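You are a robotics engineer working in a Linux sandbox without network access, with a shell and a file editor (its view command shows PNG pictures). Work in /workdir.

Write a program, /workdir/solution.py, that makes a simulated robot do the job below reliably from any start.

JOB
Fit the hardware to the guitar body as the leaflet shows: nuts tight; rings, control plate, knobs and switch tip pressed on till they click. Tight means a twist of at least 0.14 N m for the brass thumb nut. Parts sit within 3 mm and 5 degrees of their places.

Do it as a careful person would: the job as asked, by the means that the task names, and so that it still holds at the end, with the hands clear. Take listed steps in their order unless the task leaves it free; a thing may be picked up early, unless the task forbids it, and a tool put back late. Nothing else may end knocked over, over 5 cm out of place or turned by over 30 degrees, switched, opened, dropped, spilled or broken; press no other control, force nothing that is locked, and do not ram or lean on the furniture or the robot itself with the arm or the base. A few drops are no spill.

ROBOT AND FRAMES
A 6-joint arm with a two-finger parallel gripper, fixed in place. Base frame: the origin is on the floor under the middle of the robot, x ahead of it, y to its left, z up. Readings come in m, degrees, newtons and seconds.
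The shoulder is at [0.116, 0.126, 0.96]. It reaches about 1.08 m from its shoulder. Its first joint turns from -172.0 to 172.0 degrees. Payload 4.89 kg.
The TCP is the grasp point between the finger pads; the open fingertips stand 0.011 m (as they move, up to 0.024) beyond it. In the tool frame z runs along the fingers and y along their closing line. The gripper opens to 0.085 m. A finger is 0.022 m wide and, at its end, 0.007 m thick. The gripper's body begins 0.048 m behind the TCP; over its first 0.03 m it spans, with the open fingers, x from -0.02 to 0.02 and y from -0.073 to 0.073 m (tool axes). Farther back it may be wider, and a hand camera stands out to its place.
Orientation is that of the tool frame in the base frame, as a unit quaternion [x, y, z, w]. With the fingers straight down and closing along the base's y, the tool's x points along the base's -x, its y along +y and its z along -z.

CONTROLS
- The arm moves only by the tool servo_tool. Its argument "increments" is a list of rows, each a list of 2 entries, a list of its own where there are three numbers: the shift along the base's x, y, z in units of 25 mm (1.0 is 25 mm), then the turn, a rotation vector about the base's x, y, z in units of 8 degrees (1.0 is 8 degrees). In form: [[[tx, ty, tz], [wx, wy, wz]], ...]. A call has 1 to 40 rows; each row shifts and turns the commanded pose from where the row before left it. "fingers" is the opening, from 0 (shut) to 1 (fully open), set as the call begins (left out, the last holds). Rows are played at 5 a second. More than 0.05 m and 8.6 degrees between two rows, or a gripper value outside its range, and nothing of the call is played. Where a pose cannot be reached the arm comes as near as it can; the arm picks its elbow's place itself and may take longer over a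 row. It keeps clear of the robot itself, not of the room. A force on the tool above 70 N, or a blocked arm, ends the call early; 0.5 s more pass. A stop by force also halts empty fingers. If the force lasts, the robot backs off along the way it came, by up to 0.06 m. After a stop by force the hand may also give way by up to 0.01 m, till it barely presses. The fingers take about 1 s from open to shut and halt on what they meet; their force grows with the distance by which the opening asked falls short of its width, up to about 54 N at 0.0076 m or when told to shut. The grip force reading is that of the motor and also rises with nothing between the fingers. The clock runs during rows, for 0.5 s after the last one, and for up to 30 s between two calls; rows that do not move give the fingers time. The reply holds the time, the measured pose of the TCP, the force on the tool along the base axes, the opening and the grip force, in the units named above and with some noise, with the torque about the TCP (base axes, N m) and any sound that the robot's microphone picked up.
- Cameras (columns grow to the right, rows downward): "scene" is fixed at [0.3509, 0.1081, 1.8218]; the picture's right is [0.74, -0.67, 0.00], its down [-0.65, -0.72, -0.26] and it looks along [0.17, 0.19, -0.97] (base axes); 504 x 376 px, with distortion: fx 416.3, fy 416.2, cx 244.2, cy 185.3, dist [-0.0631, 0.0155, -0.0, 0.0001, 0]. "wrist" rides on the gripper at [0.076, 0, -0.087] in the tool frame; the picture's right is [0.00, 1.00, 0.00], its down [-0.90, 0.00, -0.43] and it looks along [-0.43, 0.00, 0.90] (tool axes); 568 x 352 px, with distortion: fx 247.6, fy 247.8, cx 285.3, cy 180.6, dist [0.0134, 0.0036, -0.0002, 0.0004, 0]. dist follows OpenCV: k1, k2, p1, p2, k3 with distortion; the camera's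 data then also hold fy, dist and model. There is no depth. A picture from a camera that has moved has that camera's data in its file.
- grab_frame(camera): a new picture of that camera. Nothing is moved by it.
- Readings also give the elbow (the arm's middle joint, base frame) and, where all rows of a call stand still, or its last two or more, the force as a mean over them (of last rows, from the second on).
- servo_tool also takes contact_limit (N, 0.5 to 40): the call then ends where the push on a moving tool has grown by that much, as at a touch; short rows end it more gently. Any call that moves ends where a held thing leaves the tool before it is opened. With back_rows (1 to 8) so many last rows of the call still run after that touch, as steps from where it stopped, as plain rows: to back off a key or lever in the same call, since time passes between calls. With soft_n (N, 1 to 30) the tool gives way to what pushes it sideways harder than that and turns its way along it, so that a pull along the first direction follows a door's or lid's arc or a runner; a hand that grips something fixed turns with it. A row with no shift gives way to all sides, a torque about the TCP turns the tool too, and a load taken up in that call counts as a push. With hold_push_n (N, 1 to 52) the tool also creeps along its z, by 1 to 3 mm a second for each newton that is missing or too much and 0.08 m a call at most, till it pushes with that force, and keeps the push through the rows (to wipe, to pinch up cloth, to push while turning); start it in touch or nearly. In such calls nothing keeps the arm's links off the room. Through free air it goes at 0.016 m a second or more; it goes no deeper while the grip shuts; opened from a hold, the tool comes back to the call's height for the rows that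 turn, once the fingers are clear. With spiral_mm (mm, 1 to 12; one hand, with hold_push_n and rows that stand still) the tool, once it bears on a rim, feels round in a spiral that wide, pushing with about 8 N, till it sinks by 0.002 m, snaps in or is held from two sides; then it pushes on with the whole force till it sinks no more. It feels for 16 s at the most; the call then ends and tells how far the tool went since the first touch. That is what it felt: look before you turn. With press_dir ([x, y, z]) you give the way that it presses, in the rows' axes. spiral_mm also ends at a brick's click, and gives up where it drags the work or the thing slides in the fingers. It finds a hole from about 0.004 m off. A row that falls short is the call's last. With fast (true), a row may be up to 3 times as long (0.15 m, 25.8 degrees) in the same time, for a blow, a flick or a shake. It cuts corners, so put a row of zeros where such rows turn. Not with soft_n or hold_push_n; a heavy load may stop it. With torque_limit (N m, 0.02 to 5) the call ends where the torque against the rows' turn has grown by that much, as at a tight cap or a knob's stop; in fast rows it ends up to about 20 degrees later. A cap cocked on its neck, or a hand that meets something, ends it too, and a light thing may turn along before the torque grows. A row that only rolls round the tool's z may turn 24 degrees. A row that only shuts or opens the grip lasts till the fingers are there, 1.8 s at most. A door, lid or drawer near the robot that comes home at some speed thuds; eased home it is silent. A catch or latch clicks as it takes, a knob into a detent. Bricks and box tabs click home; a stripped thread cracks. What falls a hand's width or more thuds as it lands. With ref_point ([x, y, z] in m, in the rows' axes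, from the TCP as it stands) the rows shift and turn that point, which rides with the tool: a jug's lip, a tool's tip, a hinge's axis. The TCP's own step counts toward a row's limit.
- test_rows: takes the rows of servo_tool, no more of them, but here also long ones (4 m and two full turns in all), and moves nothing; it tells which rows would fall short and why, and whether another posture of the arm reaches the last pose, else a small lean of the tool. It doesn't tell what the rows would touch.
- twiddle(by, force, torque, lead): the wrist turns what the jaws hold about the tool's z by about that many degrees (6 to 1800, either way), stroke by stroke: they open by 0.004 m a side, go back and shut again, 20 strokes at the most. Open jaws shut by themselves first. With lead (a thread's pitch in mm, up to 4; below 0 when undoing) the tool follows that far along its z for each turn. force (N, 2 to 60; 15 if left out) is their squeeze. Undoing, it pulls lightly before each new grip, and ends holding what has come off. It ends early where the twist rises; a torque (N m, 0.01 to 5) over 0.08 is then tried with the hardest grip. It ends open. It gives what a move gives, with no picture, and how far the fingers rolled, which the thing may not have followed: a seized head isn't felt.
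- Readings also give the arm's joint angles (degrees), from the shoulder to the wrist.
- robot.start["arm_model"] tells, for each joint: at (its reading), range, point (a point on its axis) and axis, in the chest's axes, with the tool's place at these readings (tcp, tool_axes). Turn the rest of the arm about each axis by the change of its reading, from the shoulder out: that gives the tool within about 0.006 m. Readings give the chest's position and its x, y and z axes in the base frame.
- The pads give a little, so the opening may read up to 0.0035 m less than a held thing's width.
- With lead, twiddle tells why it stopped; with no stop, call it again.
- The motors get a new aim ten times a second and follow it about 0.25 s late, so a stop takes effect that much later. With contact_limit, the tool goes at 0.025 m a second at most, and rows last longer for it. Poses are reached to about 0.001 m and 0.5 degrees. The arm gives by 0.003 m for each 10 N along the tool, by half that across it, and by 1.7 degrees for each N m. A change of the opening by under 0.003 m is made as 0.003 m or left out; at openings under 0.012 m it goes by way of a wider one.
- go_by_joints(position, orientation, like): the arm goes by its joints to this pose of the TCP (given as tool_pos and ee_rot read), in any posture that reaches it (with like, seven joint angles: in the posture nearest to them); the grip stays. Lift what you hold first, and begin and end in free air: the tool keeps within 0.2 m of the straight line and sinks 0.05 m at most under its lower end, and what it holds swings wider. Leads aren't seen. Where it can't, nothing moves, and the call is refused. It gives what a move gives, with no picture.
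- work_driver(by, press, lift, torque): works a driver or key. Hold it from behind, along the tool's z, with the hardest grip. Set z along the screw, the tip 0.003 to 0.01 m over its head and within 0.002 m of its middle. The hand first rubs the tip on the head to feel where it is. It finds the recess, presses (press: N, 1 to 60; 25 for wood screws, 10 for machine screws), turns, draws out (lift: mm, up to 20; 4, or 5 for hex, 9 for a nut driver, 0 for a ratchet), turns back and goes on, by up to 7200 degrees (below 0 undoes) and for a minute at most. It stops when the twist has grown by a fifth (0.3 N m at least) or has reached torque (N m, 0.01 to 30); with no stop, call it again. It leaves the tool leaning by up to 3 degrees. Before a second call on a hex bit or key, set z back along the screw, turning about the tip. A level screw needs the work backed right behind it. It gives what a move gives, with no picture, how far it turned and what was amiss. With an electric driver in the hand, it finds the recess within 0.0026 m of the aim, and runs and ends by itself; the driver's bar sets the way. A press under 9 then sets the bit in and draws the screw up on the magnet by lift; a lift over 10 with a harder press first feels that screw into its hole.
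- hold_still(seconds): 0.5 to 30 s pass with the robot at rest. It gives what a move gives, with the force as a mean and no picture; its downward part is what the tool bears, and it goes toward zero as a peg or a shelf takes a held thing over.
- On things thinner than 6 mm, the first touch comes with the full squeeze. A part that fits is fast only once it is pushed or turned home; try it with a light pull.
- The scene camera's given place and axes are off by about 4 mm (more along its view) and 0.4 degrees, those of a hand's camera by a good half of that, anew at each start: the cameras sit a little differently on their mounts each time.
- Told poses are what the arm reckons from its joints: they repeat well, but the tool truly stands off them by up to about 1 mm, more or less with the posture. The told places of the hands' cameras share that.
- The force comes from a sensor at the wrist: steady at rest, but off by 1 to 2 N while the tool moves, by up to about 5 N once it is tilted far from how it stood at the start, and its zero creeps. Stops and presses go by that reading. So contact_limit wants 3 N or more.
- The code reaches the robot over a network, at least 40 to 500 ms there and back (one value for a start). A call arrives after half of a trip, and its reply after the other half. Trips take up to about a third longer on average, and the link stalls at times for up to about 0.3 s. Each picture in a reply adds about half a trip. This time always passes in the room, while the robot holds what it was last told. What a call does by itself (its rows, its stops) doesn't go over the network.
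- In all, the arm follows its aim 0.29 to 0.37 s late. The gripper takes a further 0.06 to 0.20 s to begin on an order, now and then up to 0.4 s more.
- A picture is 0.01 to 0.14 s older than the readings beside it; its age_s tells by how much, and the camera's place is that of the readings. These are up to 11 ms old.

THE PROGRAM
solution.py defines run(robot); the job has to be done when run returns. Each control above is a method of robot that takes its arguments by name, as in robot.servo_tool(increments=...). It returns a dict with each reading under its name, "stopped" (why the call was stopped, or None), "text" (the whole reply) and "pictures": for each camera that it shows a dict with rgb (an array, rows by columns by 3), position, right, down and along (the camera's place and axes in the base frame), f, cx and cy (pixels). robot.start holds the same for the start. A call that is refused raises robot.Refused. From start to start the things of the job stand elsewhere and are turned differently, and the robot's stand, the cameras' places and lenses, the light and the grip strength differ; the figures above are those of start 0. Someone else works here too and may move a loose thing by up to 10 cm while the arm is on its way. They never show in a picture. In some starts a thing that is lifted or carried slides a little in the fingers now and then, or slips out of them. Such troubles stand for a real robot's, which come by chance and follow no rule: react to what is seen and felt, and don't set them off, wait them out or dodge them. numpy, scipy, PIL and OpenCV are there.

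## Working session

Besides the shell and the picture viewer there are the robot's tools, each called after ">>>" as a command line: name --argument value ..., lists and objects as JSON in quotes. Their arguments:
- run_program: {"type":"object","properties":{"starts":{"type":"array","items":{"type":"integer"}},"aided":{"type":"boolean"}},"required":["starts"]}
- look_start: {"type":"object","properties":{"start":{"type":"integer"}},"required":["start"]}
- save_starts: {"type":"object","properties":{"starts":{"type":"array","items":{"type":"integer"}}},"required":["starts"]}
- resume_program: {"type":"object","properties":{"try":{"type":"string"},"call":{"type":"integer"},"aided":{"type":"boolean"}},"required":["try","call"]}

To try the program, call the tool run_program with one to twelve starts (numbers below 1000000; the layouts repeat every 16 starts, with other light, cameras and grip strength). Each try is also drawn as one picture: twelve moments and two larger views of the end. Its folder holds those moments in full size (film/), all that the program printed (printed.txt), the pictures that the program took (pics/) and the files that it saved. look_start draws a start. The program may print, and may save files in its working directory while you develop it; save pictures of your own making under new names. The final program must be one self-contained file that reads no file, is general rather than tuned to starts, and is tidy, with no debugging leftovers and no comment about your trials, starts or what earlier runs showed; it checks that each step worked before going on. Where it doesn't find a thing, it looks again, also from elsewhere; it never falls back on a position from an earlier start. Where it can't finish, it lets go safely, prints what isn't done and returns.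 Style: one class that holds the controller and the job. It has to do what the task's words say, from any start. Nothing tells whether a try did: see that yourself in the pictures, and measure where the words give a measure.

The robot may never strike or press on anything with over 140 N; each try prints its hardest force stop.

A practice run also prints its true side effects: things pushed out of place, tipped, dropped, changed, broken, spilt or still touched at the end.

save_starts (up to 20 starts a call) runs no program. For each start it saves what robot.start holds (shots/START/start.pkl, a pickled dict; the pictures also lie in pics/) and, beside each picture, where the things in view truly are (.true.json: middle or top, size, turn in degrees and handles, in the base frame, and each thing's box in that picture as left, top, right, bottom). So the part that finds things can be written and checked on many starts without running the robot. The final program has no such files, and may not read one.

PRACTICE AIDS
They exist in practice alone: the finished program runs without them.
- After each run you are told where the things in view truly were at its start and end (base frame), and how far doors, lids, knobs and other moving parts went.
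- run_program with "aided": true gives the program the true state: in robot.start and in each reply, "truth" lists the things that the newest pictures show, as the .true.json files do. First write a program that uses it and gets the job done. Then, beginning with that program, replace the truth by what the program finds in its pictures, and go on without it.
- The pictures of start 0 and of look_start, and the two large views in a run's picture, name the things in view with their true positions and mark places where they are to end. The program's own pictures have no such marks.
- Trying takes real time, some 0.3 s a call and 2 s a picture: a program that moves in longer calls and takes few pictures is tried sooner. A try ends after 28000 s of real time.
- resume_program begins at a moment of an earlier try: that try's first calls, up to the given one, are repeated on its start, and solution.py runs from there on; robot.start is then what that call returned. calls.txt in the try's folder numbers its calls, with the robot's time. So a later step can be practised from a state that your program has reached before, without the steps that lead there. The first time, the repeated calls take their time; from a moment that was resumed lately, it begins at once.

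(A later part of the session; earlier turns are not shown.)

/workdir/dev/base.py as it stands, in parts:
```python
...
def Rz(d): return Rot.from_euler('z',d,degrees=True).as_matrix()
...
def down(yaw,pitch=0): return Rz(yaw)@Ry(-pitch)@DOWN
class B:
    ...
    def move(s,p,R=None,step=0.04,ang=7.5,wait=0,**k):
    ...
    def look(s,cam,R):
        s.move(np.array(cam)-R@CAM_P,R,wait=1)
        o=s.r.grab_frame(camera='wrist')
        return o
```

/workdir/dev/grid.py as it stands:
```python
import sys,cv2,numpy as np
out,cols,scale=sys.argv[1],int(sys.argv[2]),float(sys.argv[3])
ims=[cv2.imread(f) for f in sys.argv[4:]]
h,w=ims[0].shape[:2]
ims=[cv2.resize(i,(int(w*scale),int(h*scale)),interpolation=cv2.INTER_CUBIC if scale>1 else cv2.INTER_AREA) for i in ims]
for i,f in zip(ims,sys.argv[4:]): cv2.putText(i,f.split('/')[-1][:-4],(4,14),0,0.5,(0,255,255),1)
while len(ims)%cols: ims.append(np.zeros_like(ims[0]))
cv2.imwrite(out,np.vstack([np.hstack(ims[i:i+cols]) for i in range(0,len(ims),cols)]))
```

View /workdir/dev/a.png

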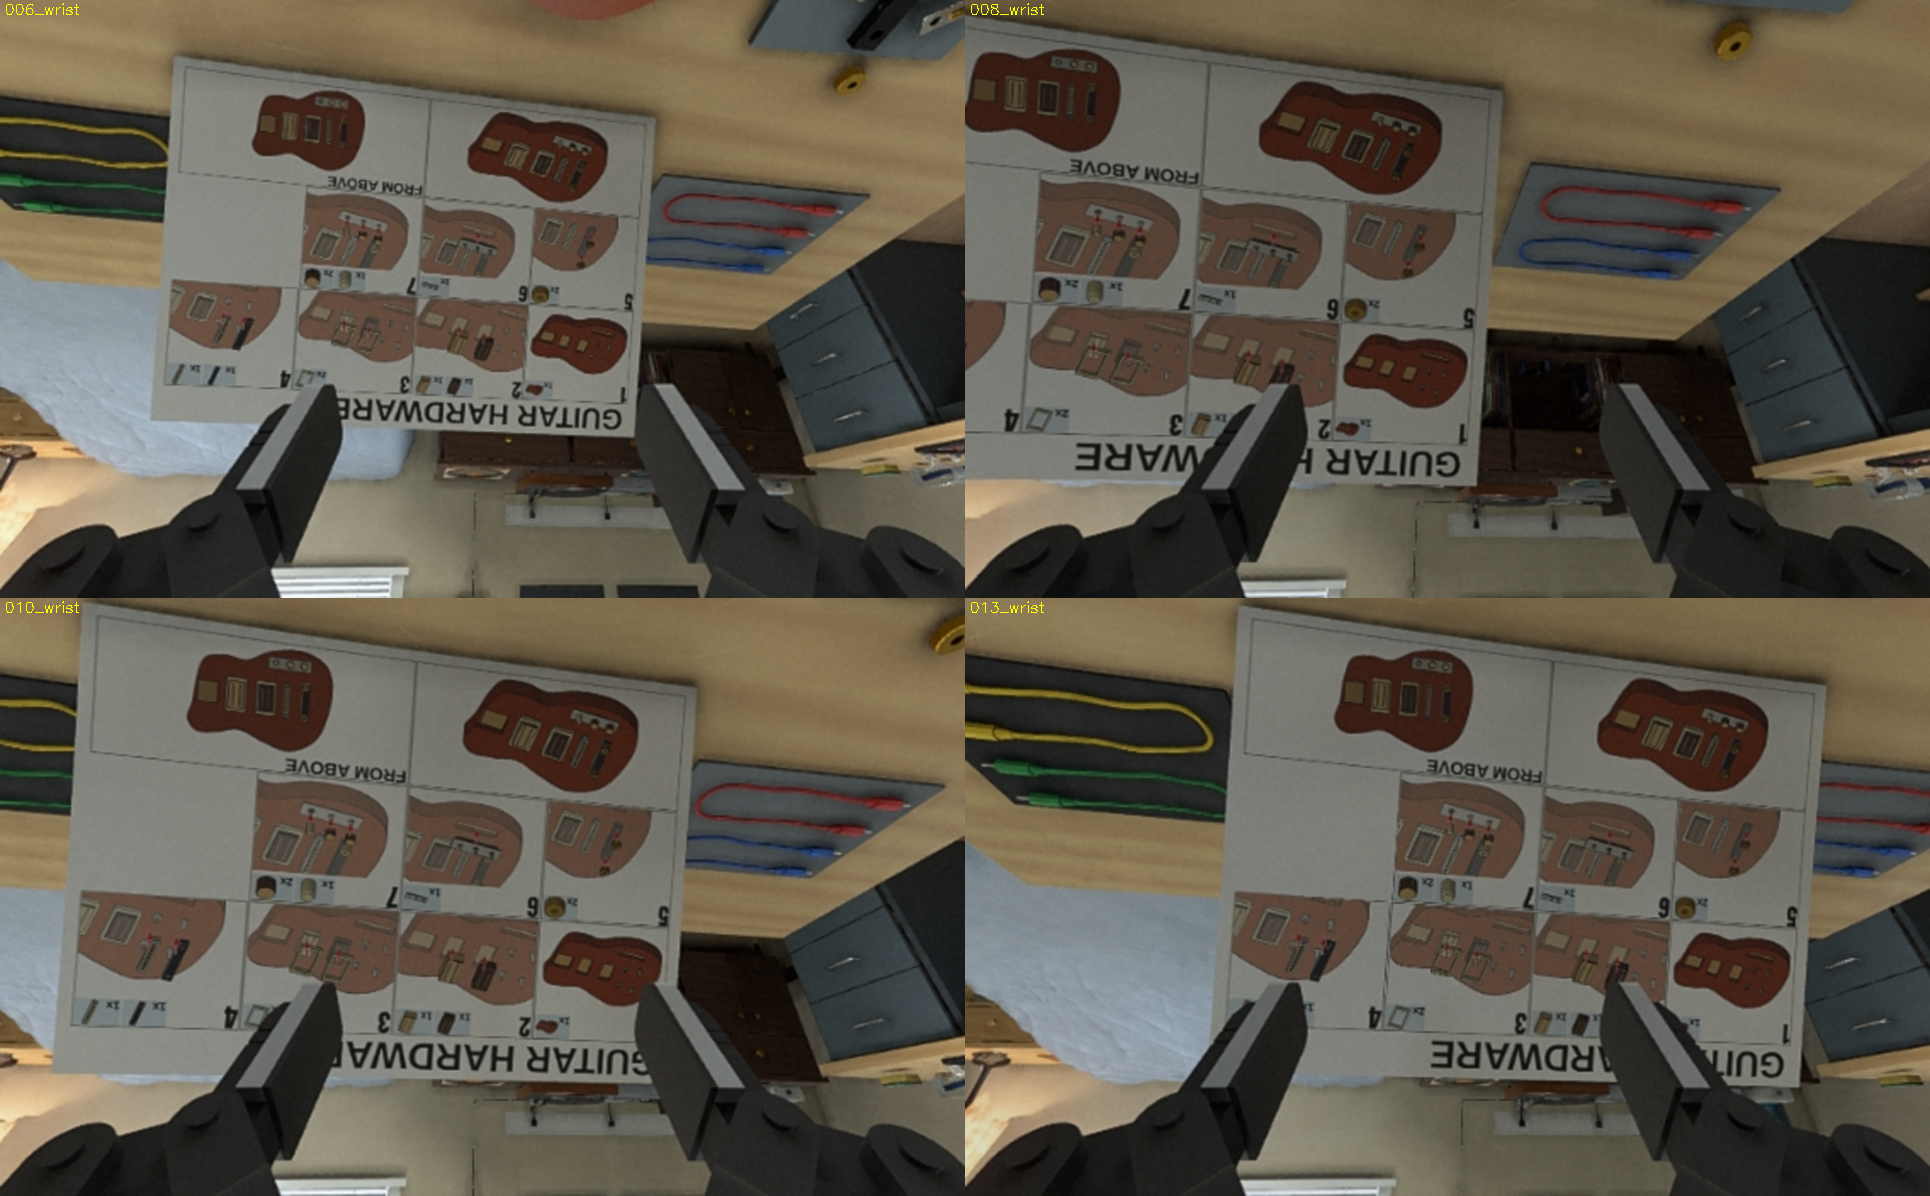

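```bash
cd /workdir; f=($(ls runs/003_start0/pics/*wrist.png)); python3 dev/grid.py dev/a.png 2 1.7 ${f[@]:6:4};  python3 dev/grid.py dev/b.png 2 1.7 ${f[11]} ${f[12]} ${f[14]} ${f[15]}
```

```text
(no output)
```

View /workdir/dev/a.png

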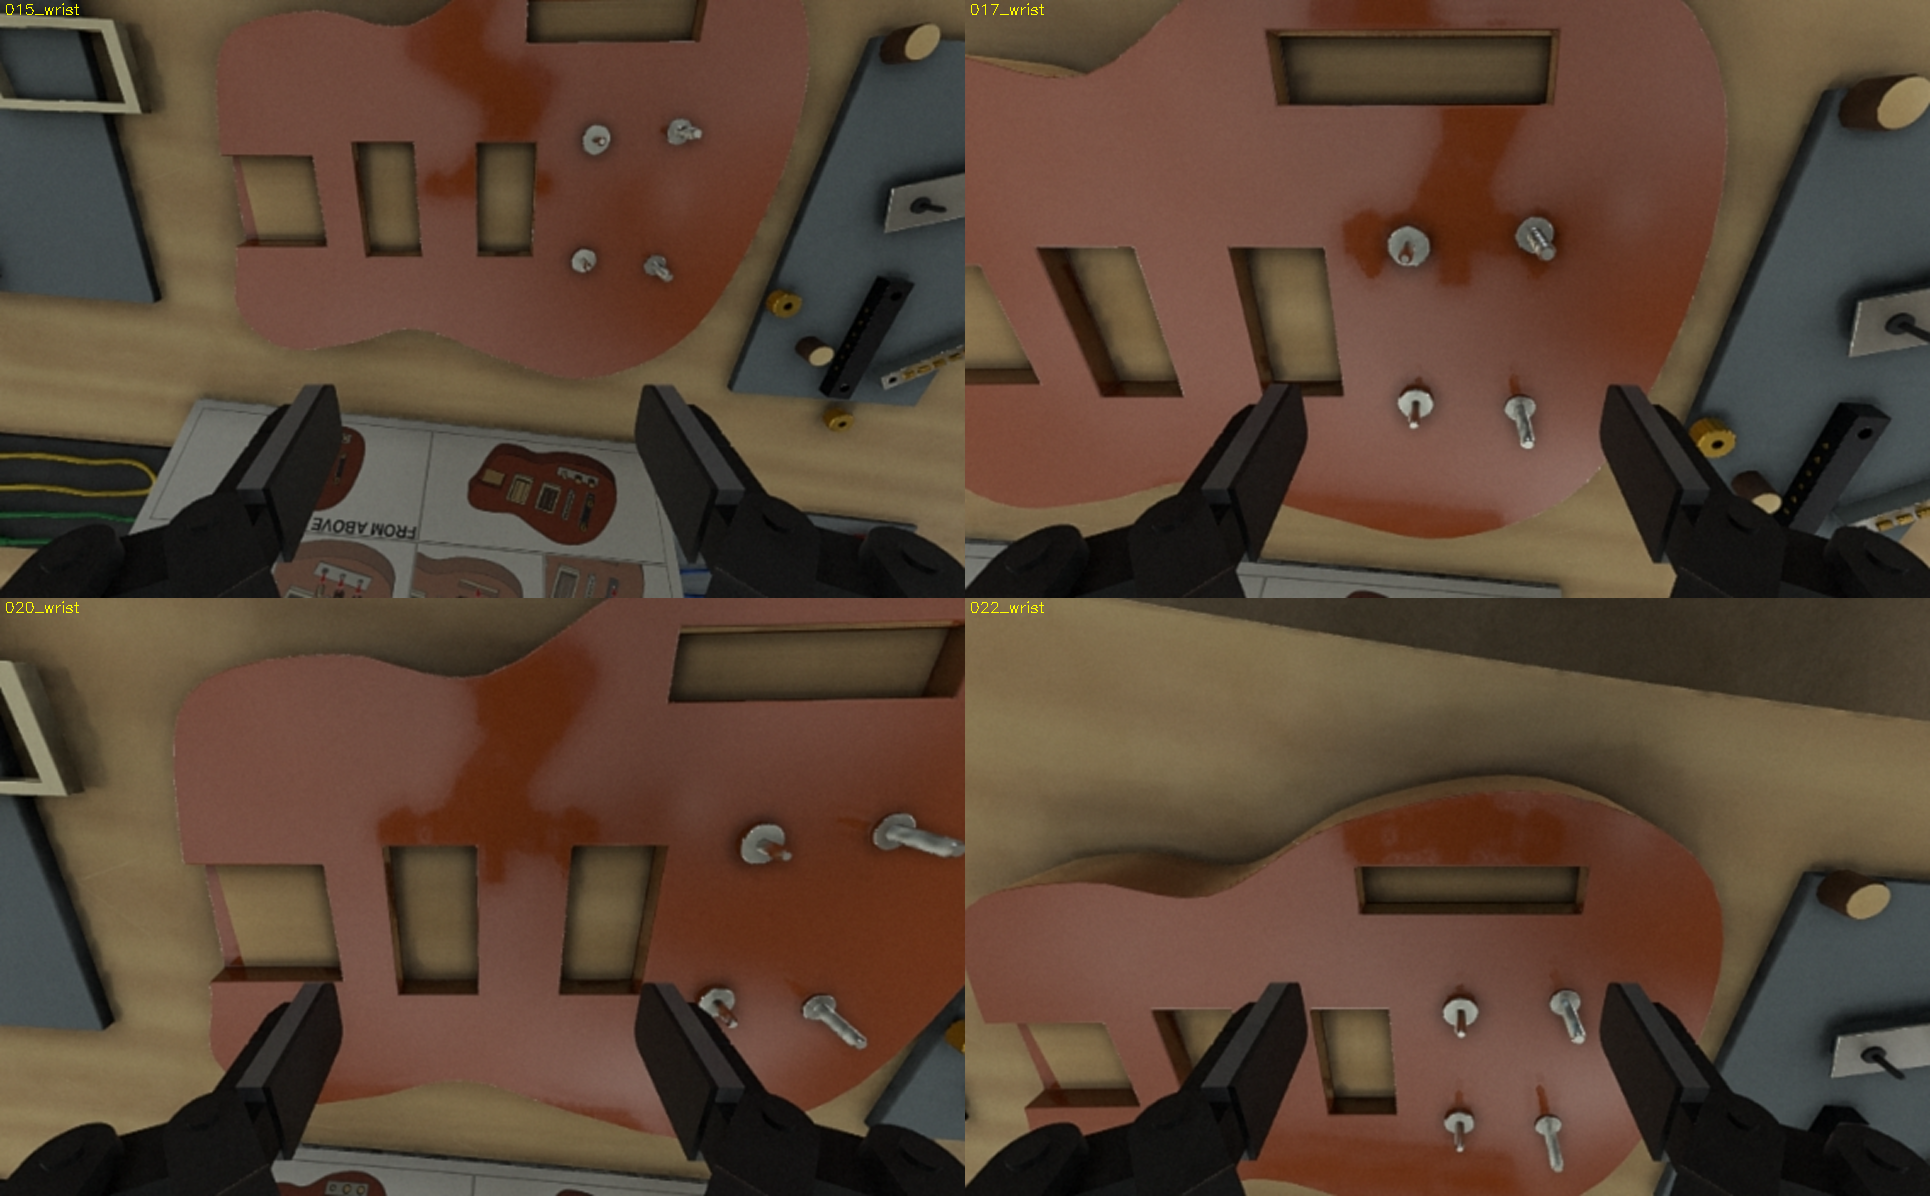

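View /workdir/dev/b.png

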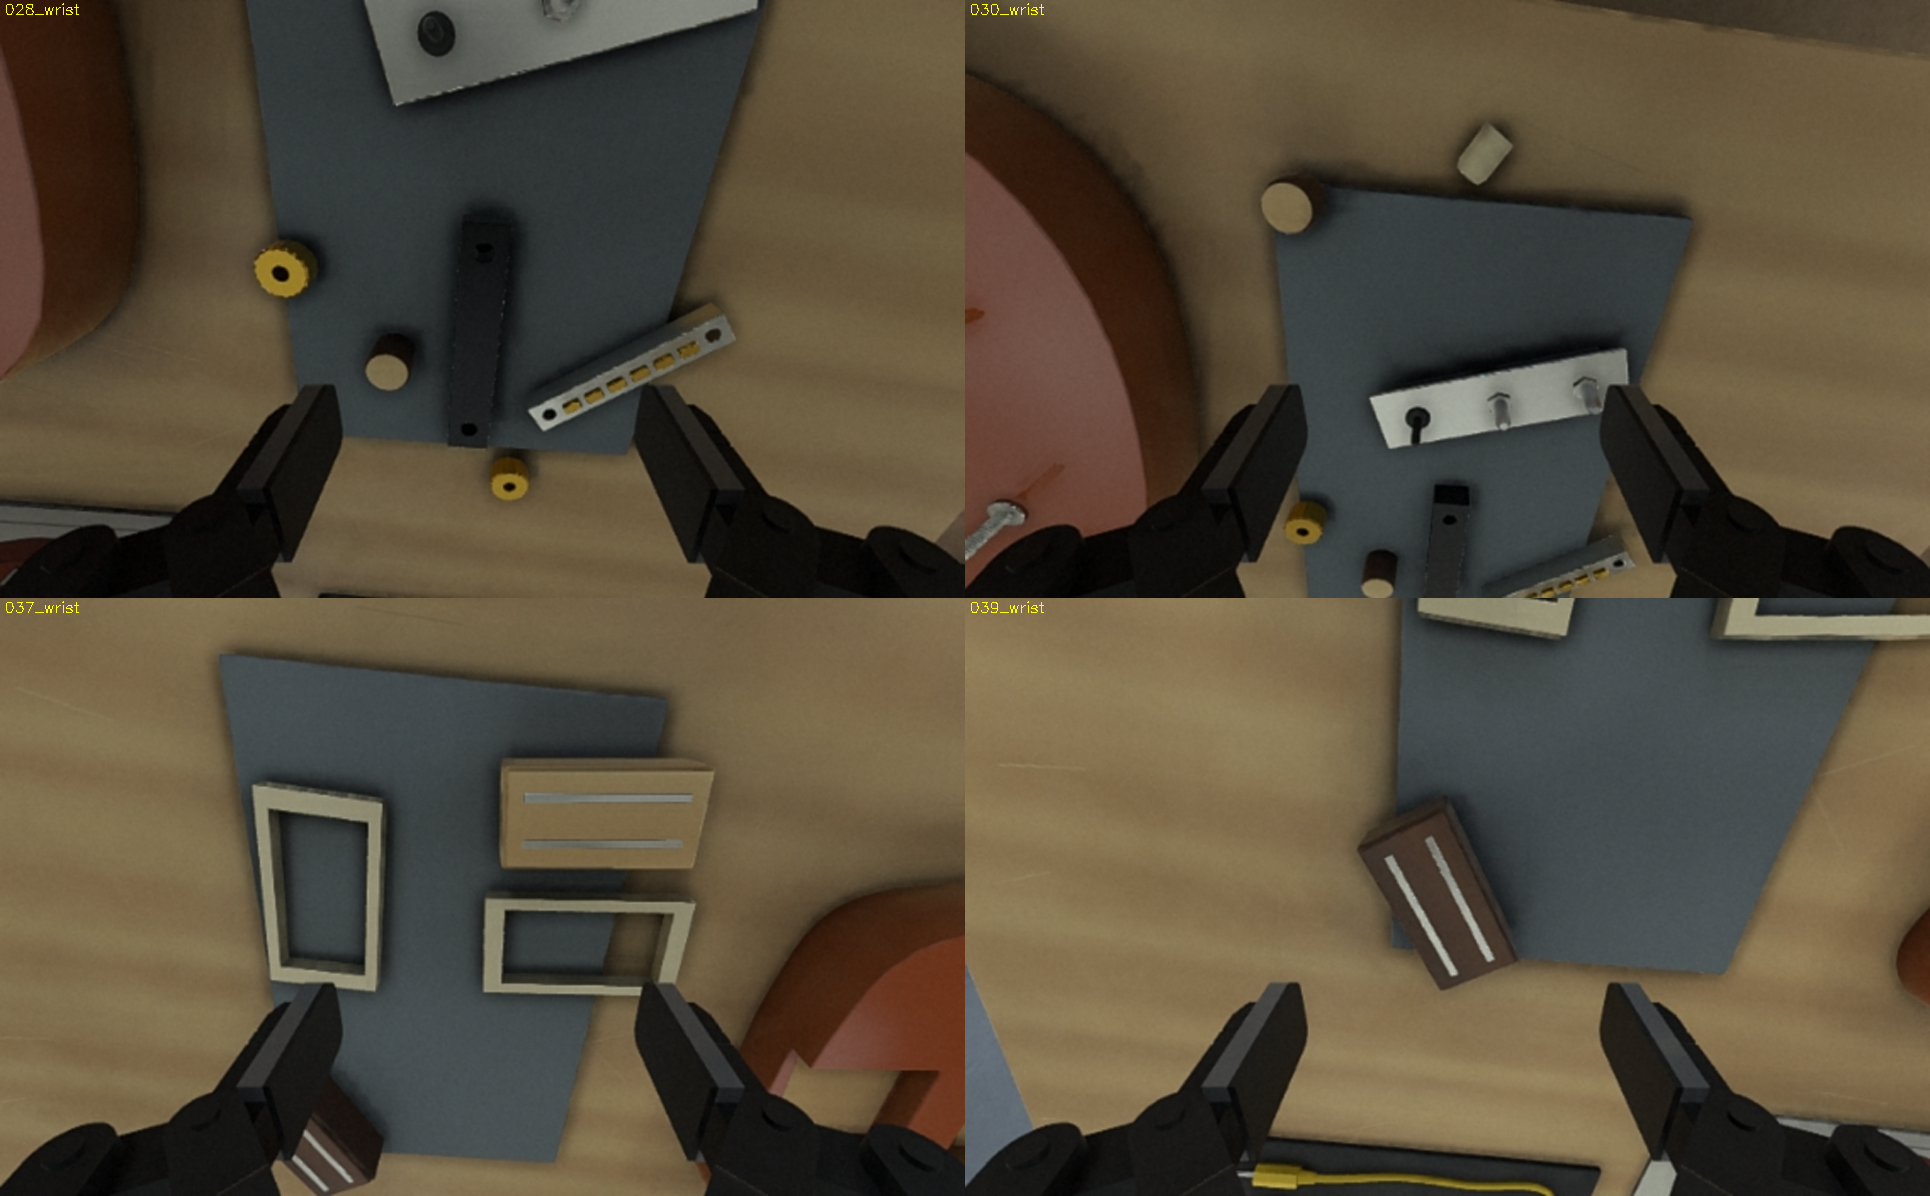

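View /workdir/runs/003_start0/film.png

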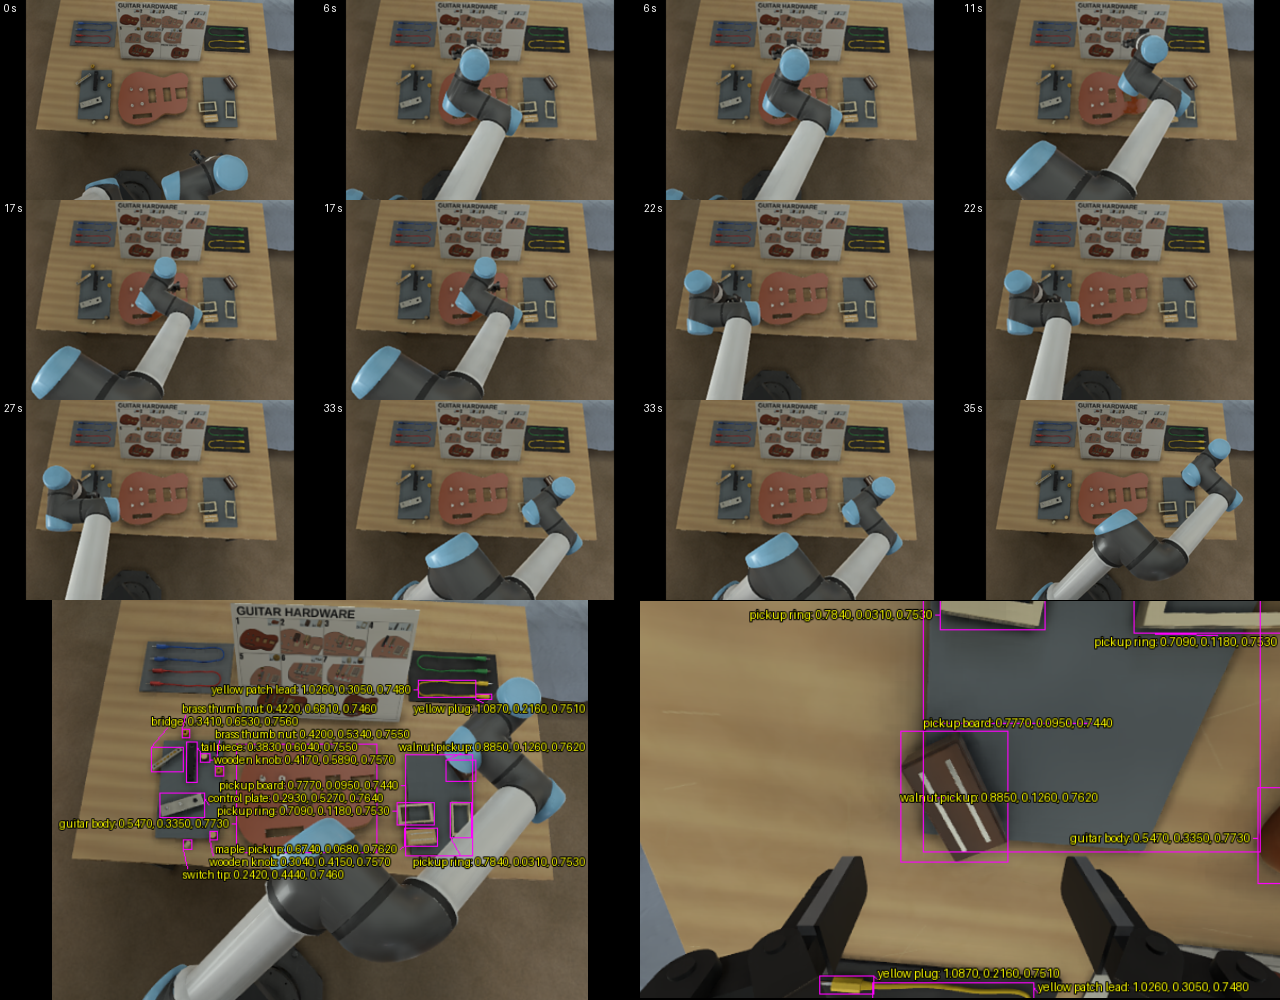

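```bash
cd /workdir; ls -la runs/003_start0/film; python3 - <<'E'
import cv2,numpy as np
a=cv2.imread('runs/003_start0/pics/010_wrist.png')[::-1,::-1]
b=a[60:352,150:540]
b=cv2.resize(b,None,fx=4,fy=4,interpolation=cv2.INTER_CUBIC)
b=np.clip(b*1.7,0,255).astype(np.uint8)
cv2.imwrite('dev/a.png',b)
E
```

```text
total 2596
drwxr-xr-x 2 agent agent   4096 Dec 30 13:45 .
drwxr-xr-x 4 agent agent   4096 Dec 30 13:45 ..
-rw-r--r-- 1 agent agent 229636 Jan  1  1970 00_0s.png
-rw-r--r-- 1 agent agent 216913 Jan  1  1970 01_6s.png
-rw-r--r-- 1 agent agent 216913 Jan  1  1970 02_6s.png
-rw-r--r-- 1 agent agent 219482 Jan  1  1970 03_11s.png
-rw-r--r-- 1 agent agent 219695 Jan  1  1970 04_17s.png
-rw-r--r-- 1 agent agent 219695 Jan  1  1970 05_17s.png
-rw-r--r-- 1 agent agent 211858 Jan  1  1970 06_22s.png
-rw-r--r-- 1 agent agent 211858 Jan  1  1970 07_22s.png
-rw-r--r-- 1 agent agent 211839 Jan  1  1970 08_27s.png
-rw-r--r-- 1 agent agent 218200 Jan  1  1970 09_33s.png
-rw-r--r-- 1 agent agent 218200 Jan  1  1970 10_33s.png
-rw-r--r-- 1 agent agent 236641 Jan  1  1970 11_35s.png
```

View /workdir/dev/a.png

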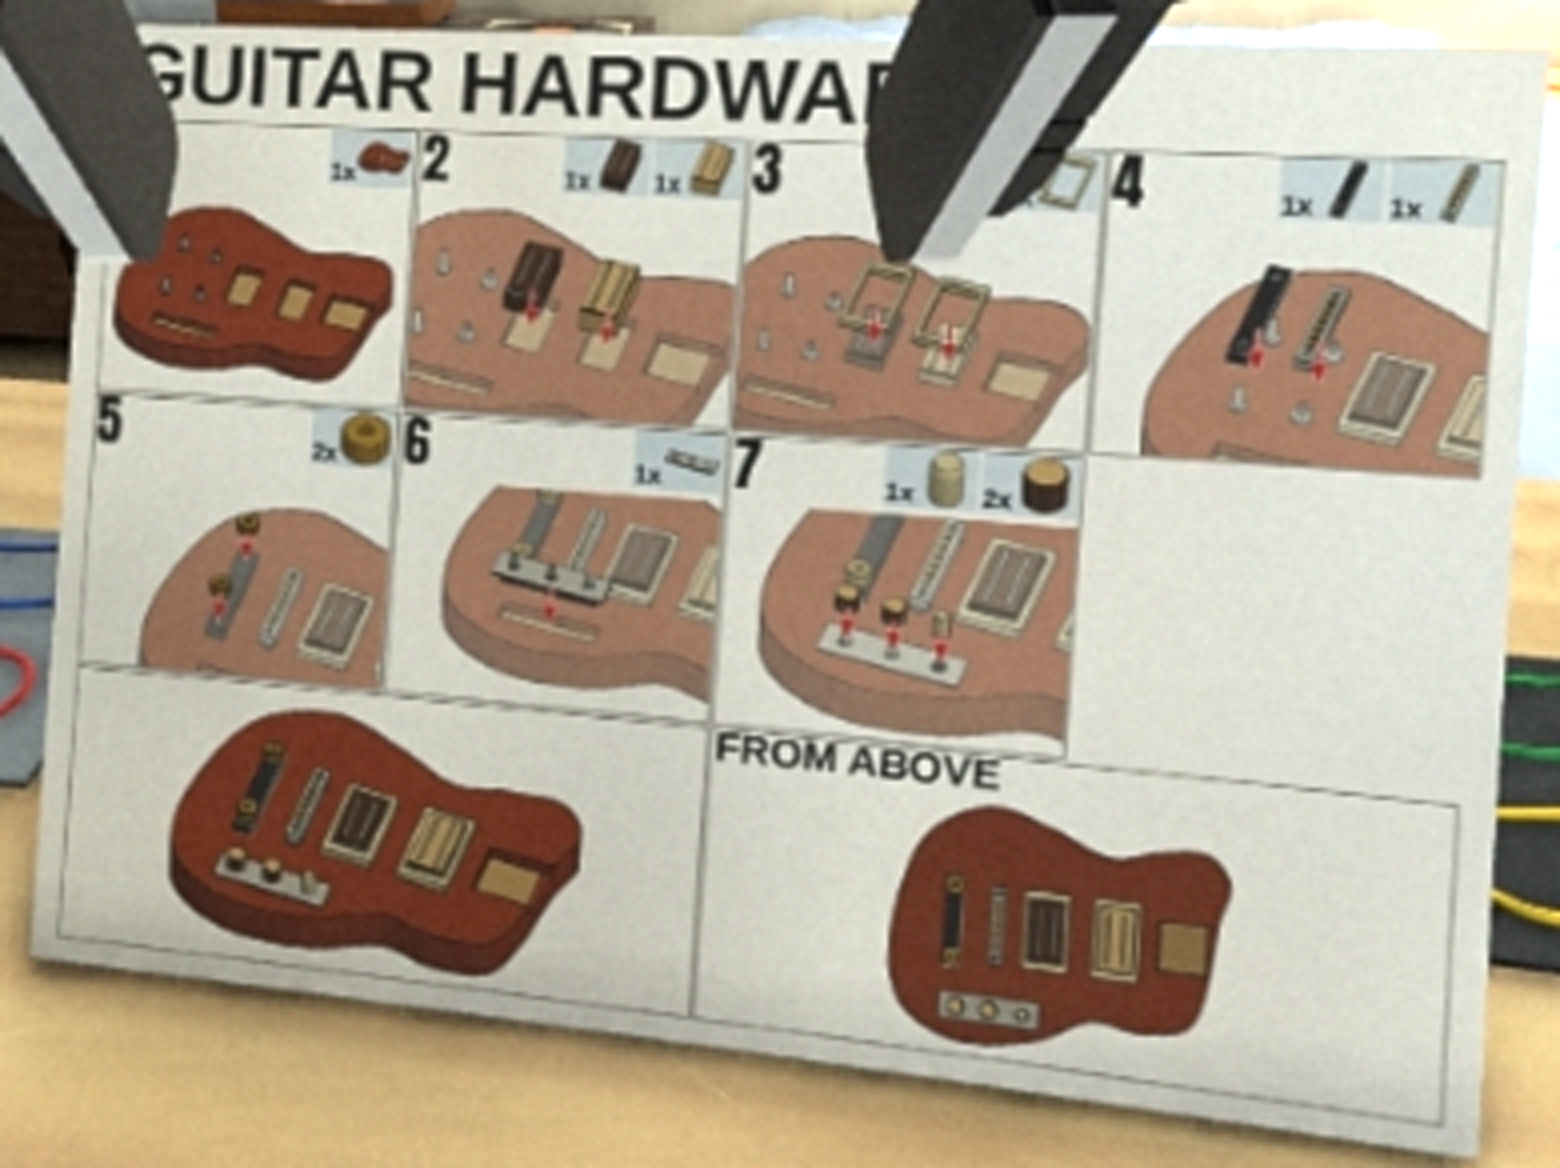

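```bash
cd /workdir
python3 - <<'E'
import pickle,json,numpy as np,cv2
out=[]
for s in range(16):
    d=pickle.load(open(f'/workdir/shots/{s}/start.pkl','rb'));p=d['pictures']['scene']
    T=json.load(open(f'/workdir/shots/{s}/pics/000_scene.true.json'))['things']
    b=[t for t in T if t['name']=='guitar body'][0]
    a=np.radians(b['yaw']);ex=np.array([np.cos(a),np.sin(a),0]);ey=np.array([-np.sin(a),np.cos(a),0]);c=np.array(b['centre']);c[2]=.74
    up=ey*np.cos(np.radians(50))+np.array([0,0,1])*np.sin(np.radians(50))
    u,v=np.meshgrid(np.linspace(-.26,.26,440),np.linspace(.3,-.03,280))
    P=c+ey*.2+u[...,None]*ex+v[...,None]*up-p['position']
    x=P@p['right']/(P@p['along']);y=P@p['down']/(P@p['along']);r=x*x+y*y;k=1+p['dist'][0]*r+p['dist'][1]*r*r
    im=cv2.remap(np.ascontiguousarray(p['rgb'][...,::-1]),(p['f']*x*k+p['cx']).astype('f4'),(p['fy']*y*k+p['cy']).astype('f4'),cv2.INTER_CUBIC)
    out.append(im)
cv2.imwrite('/workdir/dev/a.png',np.vstack([np.hstack(out[i:i+4]) for i in range(0,16,4)]))
E
cat dev/base.py > solution.py; cat >> solution.py <<'E'
def run(robot):
    b=B(robot)
    T=robot.start['truth']
    body=[t for t in T if t['name']=='guitar body'][0]
    c=np.array(body['centre']); c[2]=0; yaw=body['yaw']; M=Rz(yaw)
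    W=lambda x,y,z: c+M@np.array([x,y,z])
    b.move(b.p+[0,0,0.03])
    def aim(tag,P,dist,y,pitch,off=18):
        R=down(yaw+90+y,pitch)
        ray=R@np.array([-np.sin(np.radians(off)),0,np.cos(np.radians(off))])
        cam=np.array(P)-ray*dist
        b.look(cam,R); print('PIC',tag,y,pitch)
    for y in (0,60,120,0,-60,-120):
        aim('body',W(-0.03,-0.02,0.78),0.19,y,0)
    aim('body',W(-0.03,-0.02,0.78),0.19,0,20)
    aim('body',W(-0.03,-0.02,0.78),0.19,0,-20)
    aim('body',W(0,0,0.78),0.36,0,-10)
    for y in (-90,0,90):
        aim('studs',W(-0.08,0,0.79),0.135,y,0,30)
    aim('studs',W(-0.08,0,0.79),0.15,-90,20,25)
    for name in ('tailpiece','bridge','control plate','switch tip','brass thumb nut','pickup ring','maple pickup'):
        t=[t for t in T if t['name']==name][0]
        P=np.array(t['centre'])
        b.move([b.cp[0],b.cp[1],0.88],down(yaw+90))
        b.move([P[0],P[1],0.88])
        for y,pitch,dist,off in ((0,0,0.15,15),(-90,15,0.16,32),(90,15,0.16,32)):
            b.move([b.cp[0],b.cp[1],max(b.cp[2],0.84)])
            b.move([P[0],P[1],0.84],down(yaw+90+y,0))
            aim(name,P,dist+0.01,y,pitch,off)
E
```

```text
(no output)
```

View /workdir/dev/a.png

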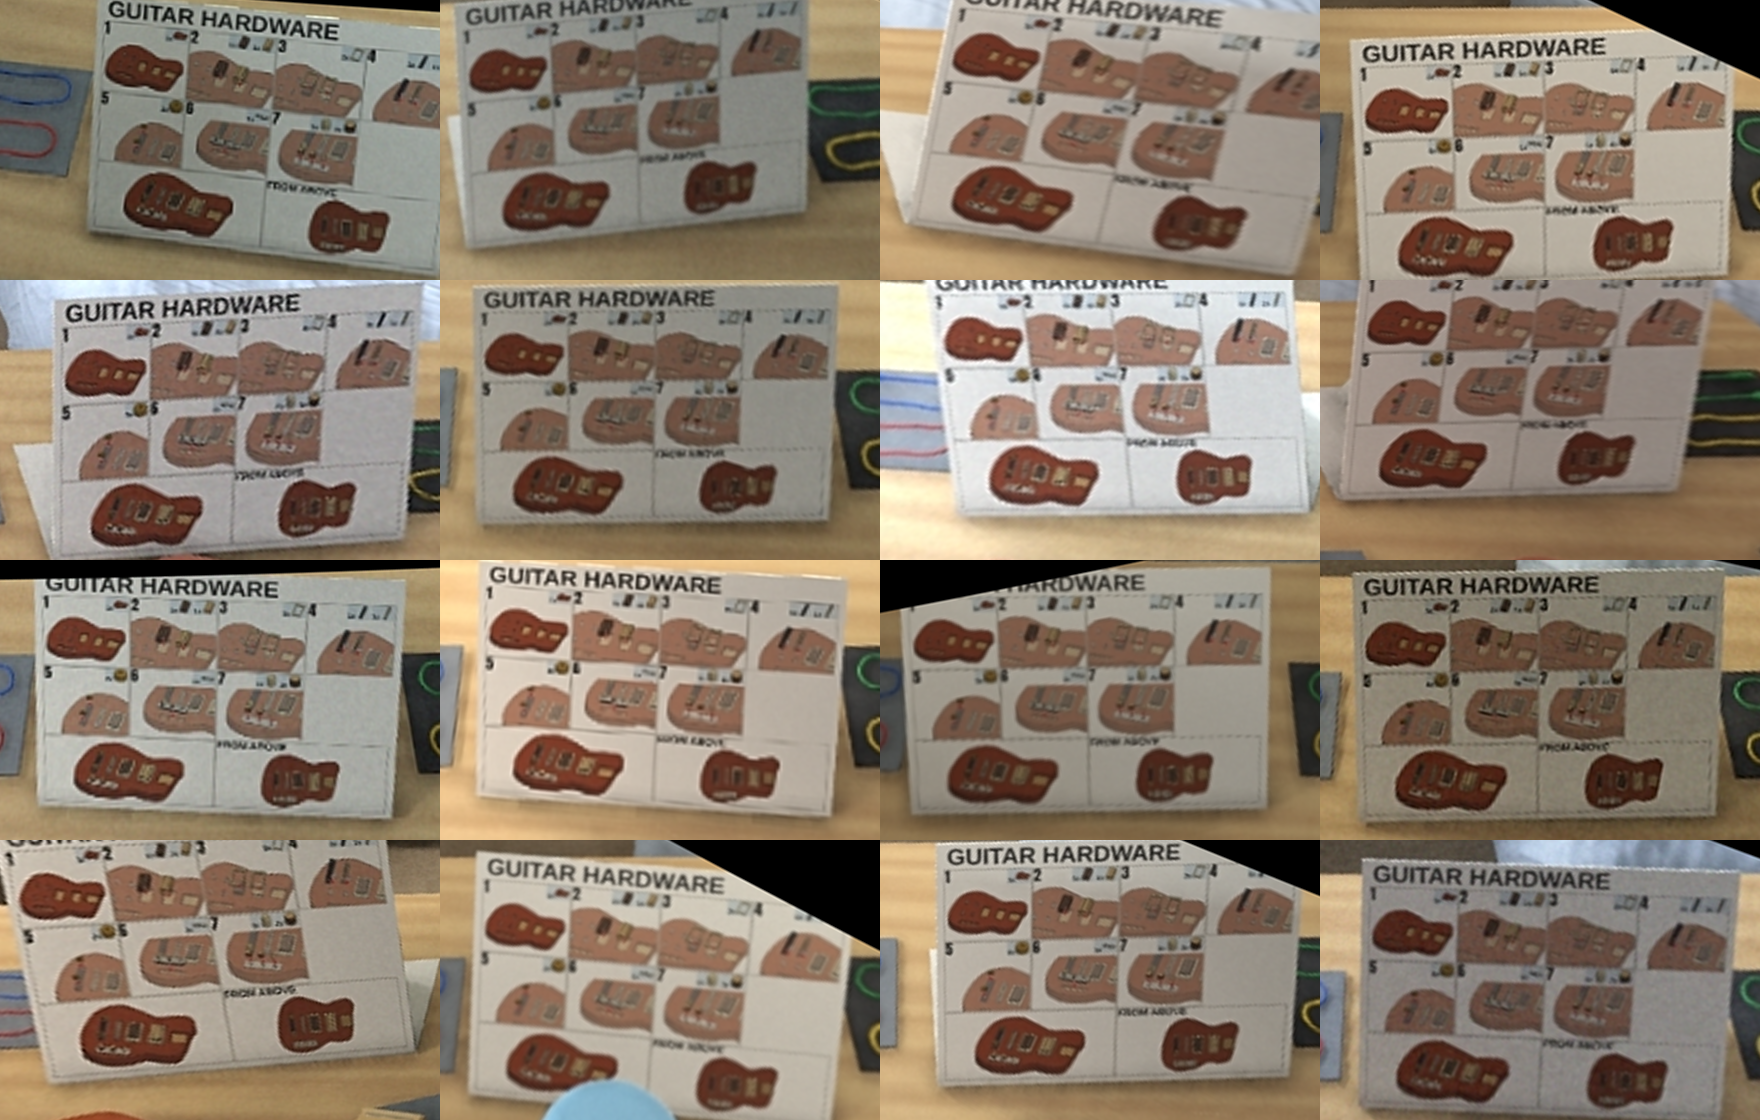

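>>> run_program --starts '[5,6]' --aided true

```text
start 5: the program ran to its end; ended at 218 s after 125 calls; force stops 0; side effects: none; picture: runs/004_start5/film.png
truly, at the start (base frame, m): guitar body middle [0.579, 0.488, 0.773], turned -45.0 degrees; maple pickup middle [0.847, 0.317, 0.762], turned -18.0 degrees; walnut pickup middle [0.895, 0.236, 0.76], turned -110.0 degrees; bridge middle [0.301, 0.774, 0.747], turned 137.0 degrees; tailpiece middle [0.395, 0.741, 0.755], turned -45.0 degrees; pickup ring middle [0.701, 0.247, 0.753], turned -167.0 degrees; pickup ring middle [0.774, 0.187, 0.753], turned -45.0 degrees; brass thumb nut middle [0.414, 0.612, 0.746], turned 163.0 degrees; brass thumb nut middle [0.524, 0.741, 0.746], turned 161.0 degrees; control plate middle [0.329, 0.675, 0.764], turned -45.0 degrees; wooden knob middle [0.241, 0.601, 0.749], turned 122.0 degrees; wooden knob middle [0.221, 0.643, 0.757], turned -120.0 degrees; switch tip middle [0.237, 0.716, 0.746], turned 120.0 degrees; hardware board middle [0.346, 0.693, 0.744], turned -45.0 degrees
truly, at the end (base frame, m): guitar body middle [0.579, 0.488, 0.773], turned -45.0 degrees; maple pickup middle [0.847, 0.317, 0.762], turned -18.0 degrees; walnut pickup middle [0.895, 0.236, 0.76], turned -110.0 degrees; bridge middle [0.301, 0.774, 0.747], turned 137.0 degrees; tailpiece middle [0.395, 0.741, 0.755], turned -45.0 degrees; pickup ring middle [0.701, 0.247, 0.753], turned -167.0 degrees; pickup ring middle [0.774, 0.187, 0.753], turned -45.0 degrees; brass thumb nut middle [0.414, 0.612, 0.746], turned 163.0 degrees; brass thumb nut middle [0.524, 0.741, 0.746], turned 161.0 degrees; control plate middle [0.329, 0.675, 0.764], turned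 -45.0 degrees; wooden knob middle [0.241, 0.601, 0.749], turned 122.0 degrees; wooden knob middle [0.221, 0.643, 0.757], turned -120.0 degrees; switch tip middle [0.237, 0.716, 0.746], turned 120.0 degrees; pickup board middle [0.785, 0.255, 0.744], turned -45.0 degrees; yellow patch lead middle [1.026, 0.446, 0.748]; yellow plug middle [1.087, 0.357, 0.751], turned 45.0 degrees
None [0.6, -0.3, 0.5] 0.0853 167.5 []
PIC brass thumb nut 90 15
move [0.4341 0.5919 0.88  ] err [-5.5  3.4  0. ] [ 0.43 -0.44  0.54] None [0.1, 0.7, -0.3] 0.0853 171.1 []
move [0.701 0.247 0.88 ] err [-4.6  4.   0.1] [ 0.43 -0.44  0.8 ] None [0.4, 0.2, 0.4] 0.0853 175.0 []
move [0.701 0.247 0.88 ] err [-4.9  2.6  0.2] [ 0.43 -0.44  0.8 ] None [0.3, -0.1, 0.6] 0.0853 176.8 []
move [0.701 0.247 0.84 ] err [-4.7  2.6  0.2] [ 0.43 -0.44  0.8 ] None [0.5, 0.6, 0.2] 0.0853 178.0 []
move [0.7255 0.2715 0.8205] err [-5.   3.   0.6] [ 0.43 -0.44  0.8 ] None [0.5, -0.1, 0.0] 0.0853 179.2 []
PIC pickup ring 0 0
move [0.7255 0.2715 0.84  ] err [-4.9  3.   0.6] [ 0.43 -0.44  0.8 ] None [1.2, 0.6, 0.6] 0.0853 180.4 []
move [0.701 0.247 0.84 ] err [-4.6  1.8  0.1] [-0.28 -0.38  0.48] None [0.7, 0.5, 0.2] 0.0853 183.8 []
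move [0.6809 0.2671 0.8046] err [-4.8  2.1  0.2] [-0.52 -0.19  0.48] None [0.7, 0.8, 0.1] 0.0853 185.4 []
PIC pickup ring -90 15
move [0.6809 0.2671 0.84  ] err [-5.4  2.7  0.4] [-0.38 -0.12  0.49] None [0.8, 0.4, -0.6] 0.0853 186.7 []
move [0.701 0.247 0.84 ] err [-5.8  3.2  0.1] [0.39 0.34 0.84] None [0.5, 1.1, 0.0] 0.0853 192.3 []
move [0.7211 0.2269 0.8046] err [-5.5  3.   0.4] [0.38 0.35 0.77] None [1.0, 0.7, -0.3] 0.0853 193.8 []
PIC pickup ring 90 15
move [0.7211 0.2269 0.88  ] err [-5.7  3.5  0.1] [ 0.49 -0.29  0.69] None [0.3, 0.6, -0.3] 0.0853 197.5 []
move [0.847 0.317 0.88 ] err [-6.1  3.5  0.2] [ 0.34 -0.23  0.69] None [0.7, 0.1, -0.2] 0.0853 199.1 []
move [0.847 0.317 0.88 ] err [-5.4  3.1  0.1] [ 0.54 -0.4   0.69] None [0.2, -0.3, -0.2] 0.0853 200.1 []
move [0.847 0.317 0.84 ] err [-5.6  3.2  0.5] [ 0.54 -0.4   0.69] None [1.1, 1.0, 0.3] 0.0853 201.3 []
move [0.8715 0.3415 0.8295] err [-5.6  3.2  0.6] [ 0.54 -0.4   0.69] None [0.3, 0.2, -0.2] 0.0853 202.5 []
PIC maple pickup 0 0
move [0.8715 0.3415 0.84  ] err [-5.8  3.3 -0.3] [ 0.54 -0.4   0.69] None [0.9, 0.1, 0.4] 0.0853 203.8 []
move [0.847 0.317 0.84 ] err [-5.4  2.5  0.1] [-0.52 -0.65  0.84] None [0.4, 0.5, 0.2] 0.0853 207.1 []
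move [0.8269 0.3371 0.8136] err [-6.   2.8  0.7] [-0.6  -0.26  0.85] None [0.2, 0.7, -0.2] 0.0853 208.7 []
PIC maple pickup -90 15
move [0.8269 0.3371 0.84  ] err [-5.9  2.8  0.4] [-0.6  -0.26  0.85] None [0.4, 1.0, -0.8] 0.0853 210.0 []
move [0.847 0.317 0.84 ] err [-6.7  3.9  0.3] [0.69 0.46 0.84] None [0.9, 0.3, -0.4] 0.0853 215.6 []
move [0.8671 0.2969 0.8136] err [-7.1  3.5 -0.4] [0.52 0.43 0.62] None [0.3, 0.2, 0.2] 0.0853 217.2 []
PIC maple pickup 90 15

start 6: the program ran to its end; ended at 169 s after 125 calls; force stops 3, the hardest at 70 N; side effects: gtr ring0 is still touched; picture: runs/004_start6/film.png
truly, at the start (base frame, m): guitar body middle [0.697, 0.406, 0.773], turned -41.0 degrees; maple pickup middle [0.964, 0.274, 0.762], turned 3.0 degrees; walnut pickup middle [1.021, 0.2, 0.762], turned -51.0 degrees; bridge middle [0.412, 0.687, 0.747], turned -68.0 degrees; tailpiece middle [0.536, 0.67, 0.755], turned -45.0 degrees; pickup ring middle [0.869, 0.181, 0.753], turned -51.0 degrees; pickup ring middle [0.947, 0.137, 0.753], turned -75.0 degrees; brass thumb nut middle [0.556, 0.617, 0.755], turned -45.0 degrees; brass thumb nut middle [0.494, 0.79, 0.746], turned -86.0 degrees; control plate middle [0.456, 0.582, 0.764], turned -132.0 degrees; wooden knob middle [0.393, 0.513, 0.748], turned 113.0 degrees; wooden knob middle [0.376, 0.597, 0.757], turned 124.0 degrees; switch tip middle [0.597, 0.635, 0.755], turned 171.0 degrees; hardware board middle [0.488, 0.622, 0.744], turned -45.0 degrees
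truly, at the end (base frame, m): guitar body middle [0.682, 0.242, 0.773], turned -54.0 degrees; maple pickup middle [0.979, 0.238, 0.762], turned 19.0 degrees; walnut pickup middle [1.053, 0.18, 0.762], turned -35.0 degrees; bridge middle [0.412, 0.687, 0.747], turned -68.0 degrees; tailpiece middle [0.592, 0.729, 0.755], turned -52.0 degrees; pickup ring middle [0.935, 0.153, 0.753], turned -43.0 degrees; pickup ring middle [0.996, 0.102, 0.753], turned -60.0 degrees; brass thumb nut middle [0.611, 0.665, 0.755], turned -45.0 degrees; brass thumb nut middle [0.494, 0.79, 0.746], turned -86.0 degrees; control plate middle [0.507, 0.631, 0.764], turned -134.0 degrees; wooden knob middle [0.393, 0.513, 0.748], turned 113.0 degrees; wooden knob middle [0.428, 0.648, 0.757], turned 123.0 degrees; pickup board middle [0.98, 0.138, 0.744], turned -34.0 degrees; yellow patch lead middle [1.167, 0.375, 0.748]; yellow plug middle [1.228, 0.287, 0.751], turned 45.0 degrees; black cable mat middle [1.213, 0.385, 0.742], turned -45.0 degrees
1 0.88 ] err [ -12.3   20.5 -111.1] [ 41.29 -19.59 158.51] None [-0.5, 3.4, 2.0] 0.0821 138.9 []
move [0.869 0.181 0.84 ] err [ -1.5  18.6 -82.2] [ 34.55 -15.03 158.52] None [-26.9, -1.1, 61.0] 0.0809 140.1 []
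move [0.8917 0.2071 0.8205] err [-10.5  -4.7 -63.5] [ 31.03 -12.84 157.97] stopped in row 2: the force on the tool passed its limit at 70 N (the readings are from after the stop); the commanded pose is now the measured one [-0.2, 5.0, 4.9] 0.0824 141.2 []
PIC pickup ring 0 0
move [0.8812 0.2024 0.84  ] err [ -5.9  -0.6 -30.2] [1.5  0.94 0.41] None [0.4, 0.1, -1.6] 0.0815 142.7 []
move [0.869 0.181 0.84 ] err [ -5.6  -0.4 -29.9] [-1.3   1.1   0.61] None [0.3, 0.4, -0.1] 0.0815 146.5 []
move [0.8476 0.1996 0.8046] err [ -4.9  -4.5 -19.3] [-2.66  1.41  0.45] None [-1.3, -10.6, 20.2] 0.0841 148.8 []
PIC pickup ring -90 15
move [0.8476 0.1996 0.84  ] err [ -5.6  -0.2 -30.3] [-1.49  1.1   0.16] None [-0.2, -0.2, -0.4] 0.0812 150.1 []
move [0.869 0.181 0.84 ] err [-11.    3.4 -29.7] [-3.01  3.78 50.38] None [0.4, 0.4, -0.4] 0.0812 154.5 []
move [0.8904 0.1624 0.8046] err [-11.1   3.3 -27.9] [ 6.77 -4.8  49.87] None [-0.9, 0.4, 3.8] 0.0815 156.1 []
PIC pickup ring 90 15
move [0.8904 0.1624 0.88  ] err [-11.3   1.3 -99.4] [ 18.28  -1.31 134.17] None [0.4, 0.3, -0.5] 0.0812 157.5 []
move [0.964 0.274 0.88 ] err [-72.9 -93.6 -99.6] [ 18.62  -1.53 135.17] None [0.2, 0.0, -0.3] 0.0812 158.5 []
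move [0.964 0.274 0.88 ] err [-72.9 -93.7 -99.3] [ 18.69  -1.66 135.28] None [0.3, -0.2, -0.1] 0.0812 159.5 []
move [0.964 0.274 0.84 ] err [-70.2 -97.3 -86.3] [ 16.77  -1.06 135.11] None [-1.3, -8.2, 24.0] 0.0795 160.7 []
move [0.9867 0.3001 0.8295] err [ -78.8 -107.5  -77.8] [ 17.02  -1.47 136.12] None [-10.4, -9.2, 32.8] 0.0795 161.7 []
PIC maple pickup 0 0
move [0.9867 0.3001 0.84  ] err [ -78.  -105.   -85.6] [ 17.27  -1.68 135.98] None [-0.9, -3.7, 17.9] 0.0795 162.8 []
move [0.964 0.274 0.84 ] err [-55.3 -79.  -85.8] [ -10.88   13.21 -132.36] None [-0.2, -1.2, 16.8] 0.0795 163.8 []
move [0.9426 0.2926 0.8136] err [-35.5 -97.4 -61.2] [   9.11    5.18 -132.6 ] None [6.1, -4.5, 21.4] 0.0792 164.8 []
PIC maple pickup -90 15
move [0.9426 0.2926 0.84  ] err [-39.8 -94.9 -73.8] [   8.24    6.58 -132.7 ] None [0.1, 1.2, 1.4] 0.0824 166.0 []
move [0.964 0.274 0.84 ] err [-60.7 -77.3 -73.5] [ 9.89  7.9  47.15] None [0.1, 1.0, 1.7] 0.0824 167.0 []
move [0.9854 0.2554 0.8136] err [-75.8 -66.2 -51.8] [ 9.31 -4.99 46.15] None [3.4, 0.2, 8.9] 0.0812 168.3 []
PIC maple pickup 90 15
```

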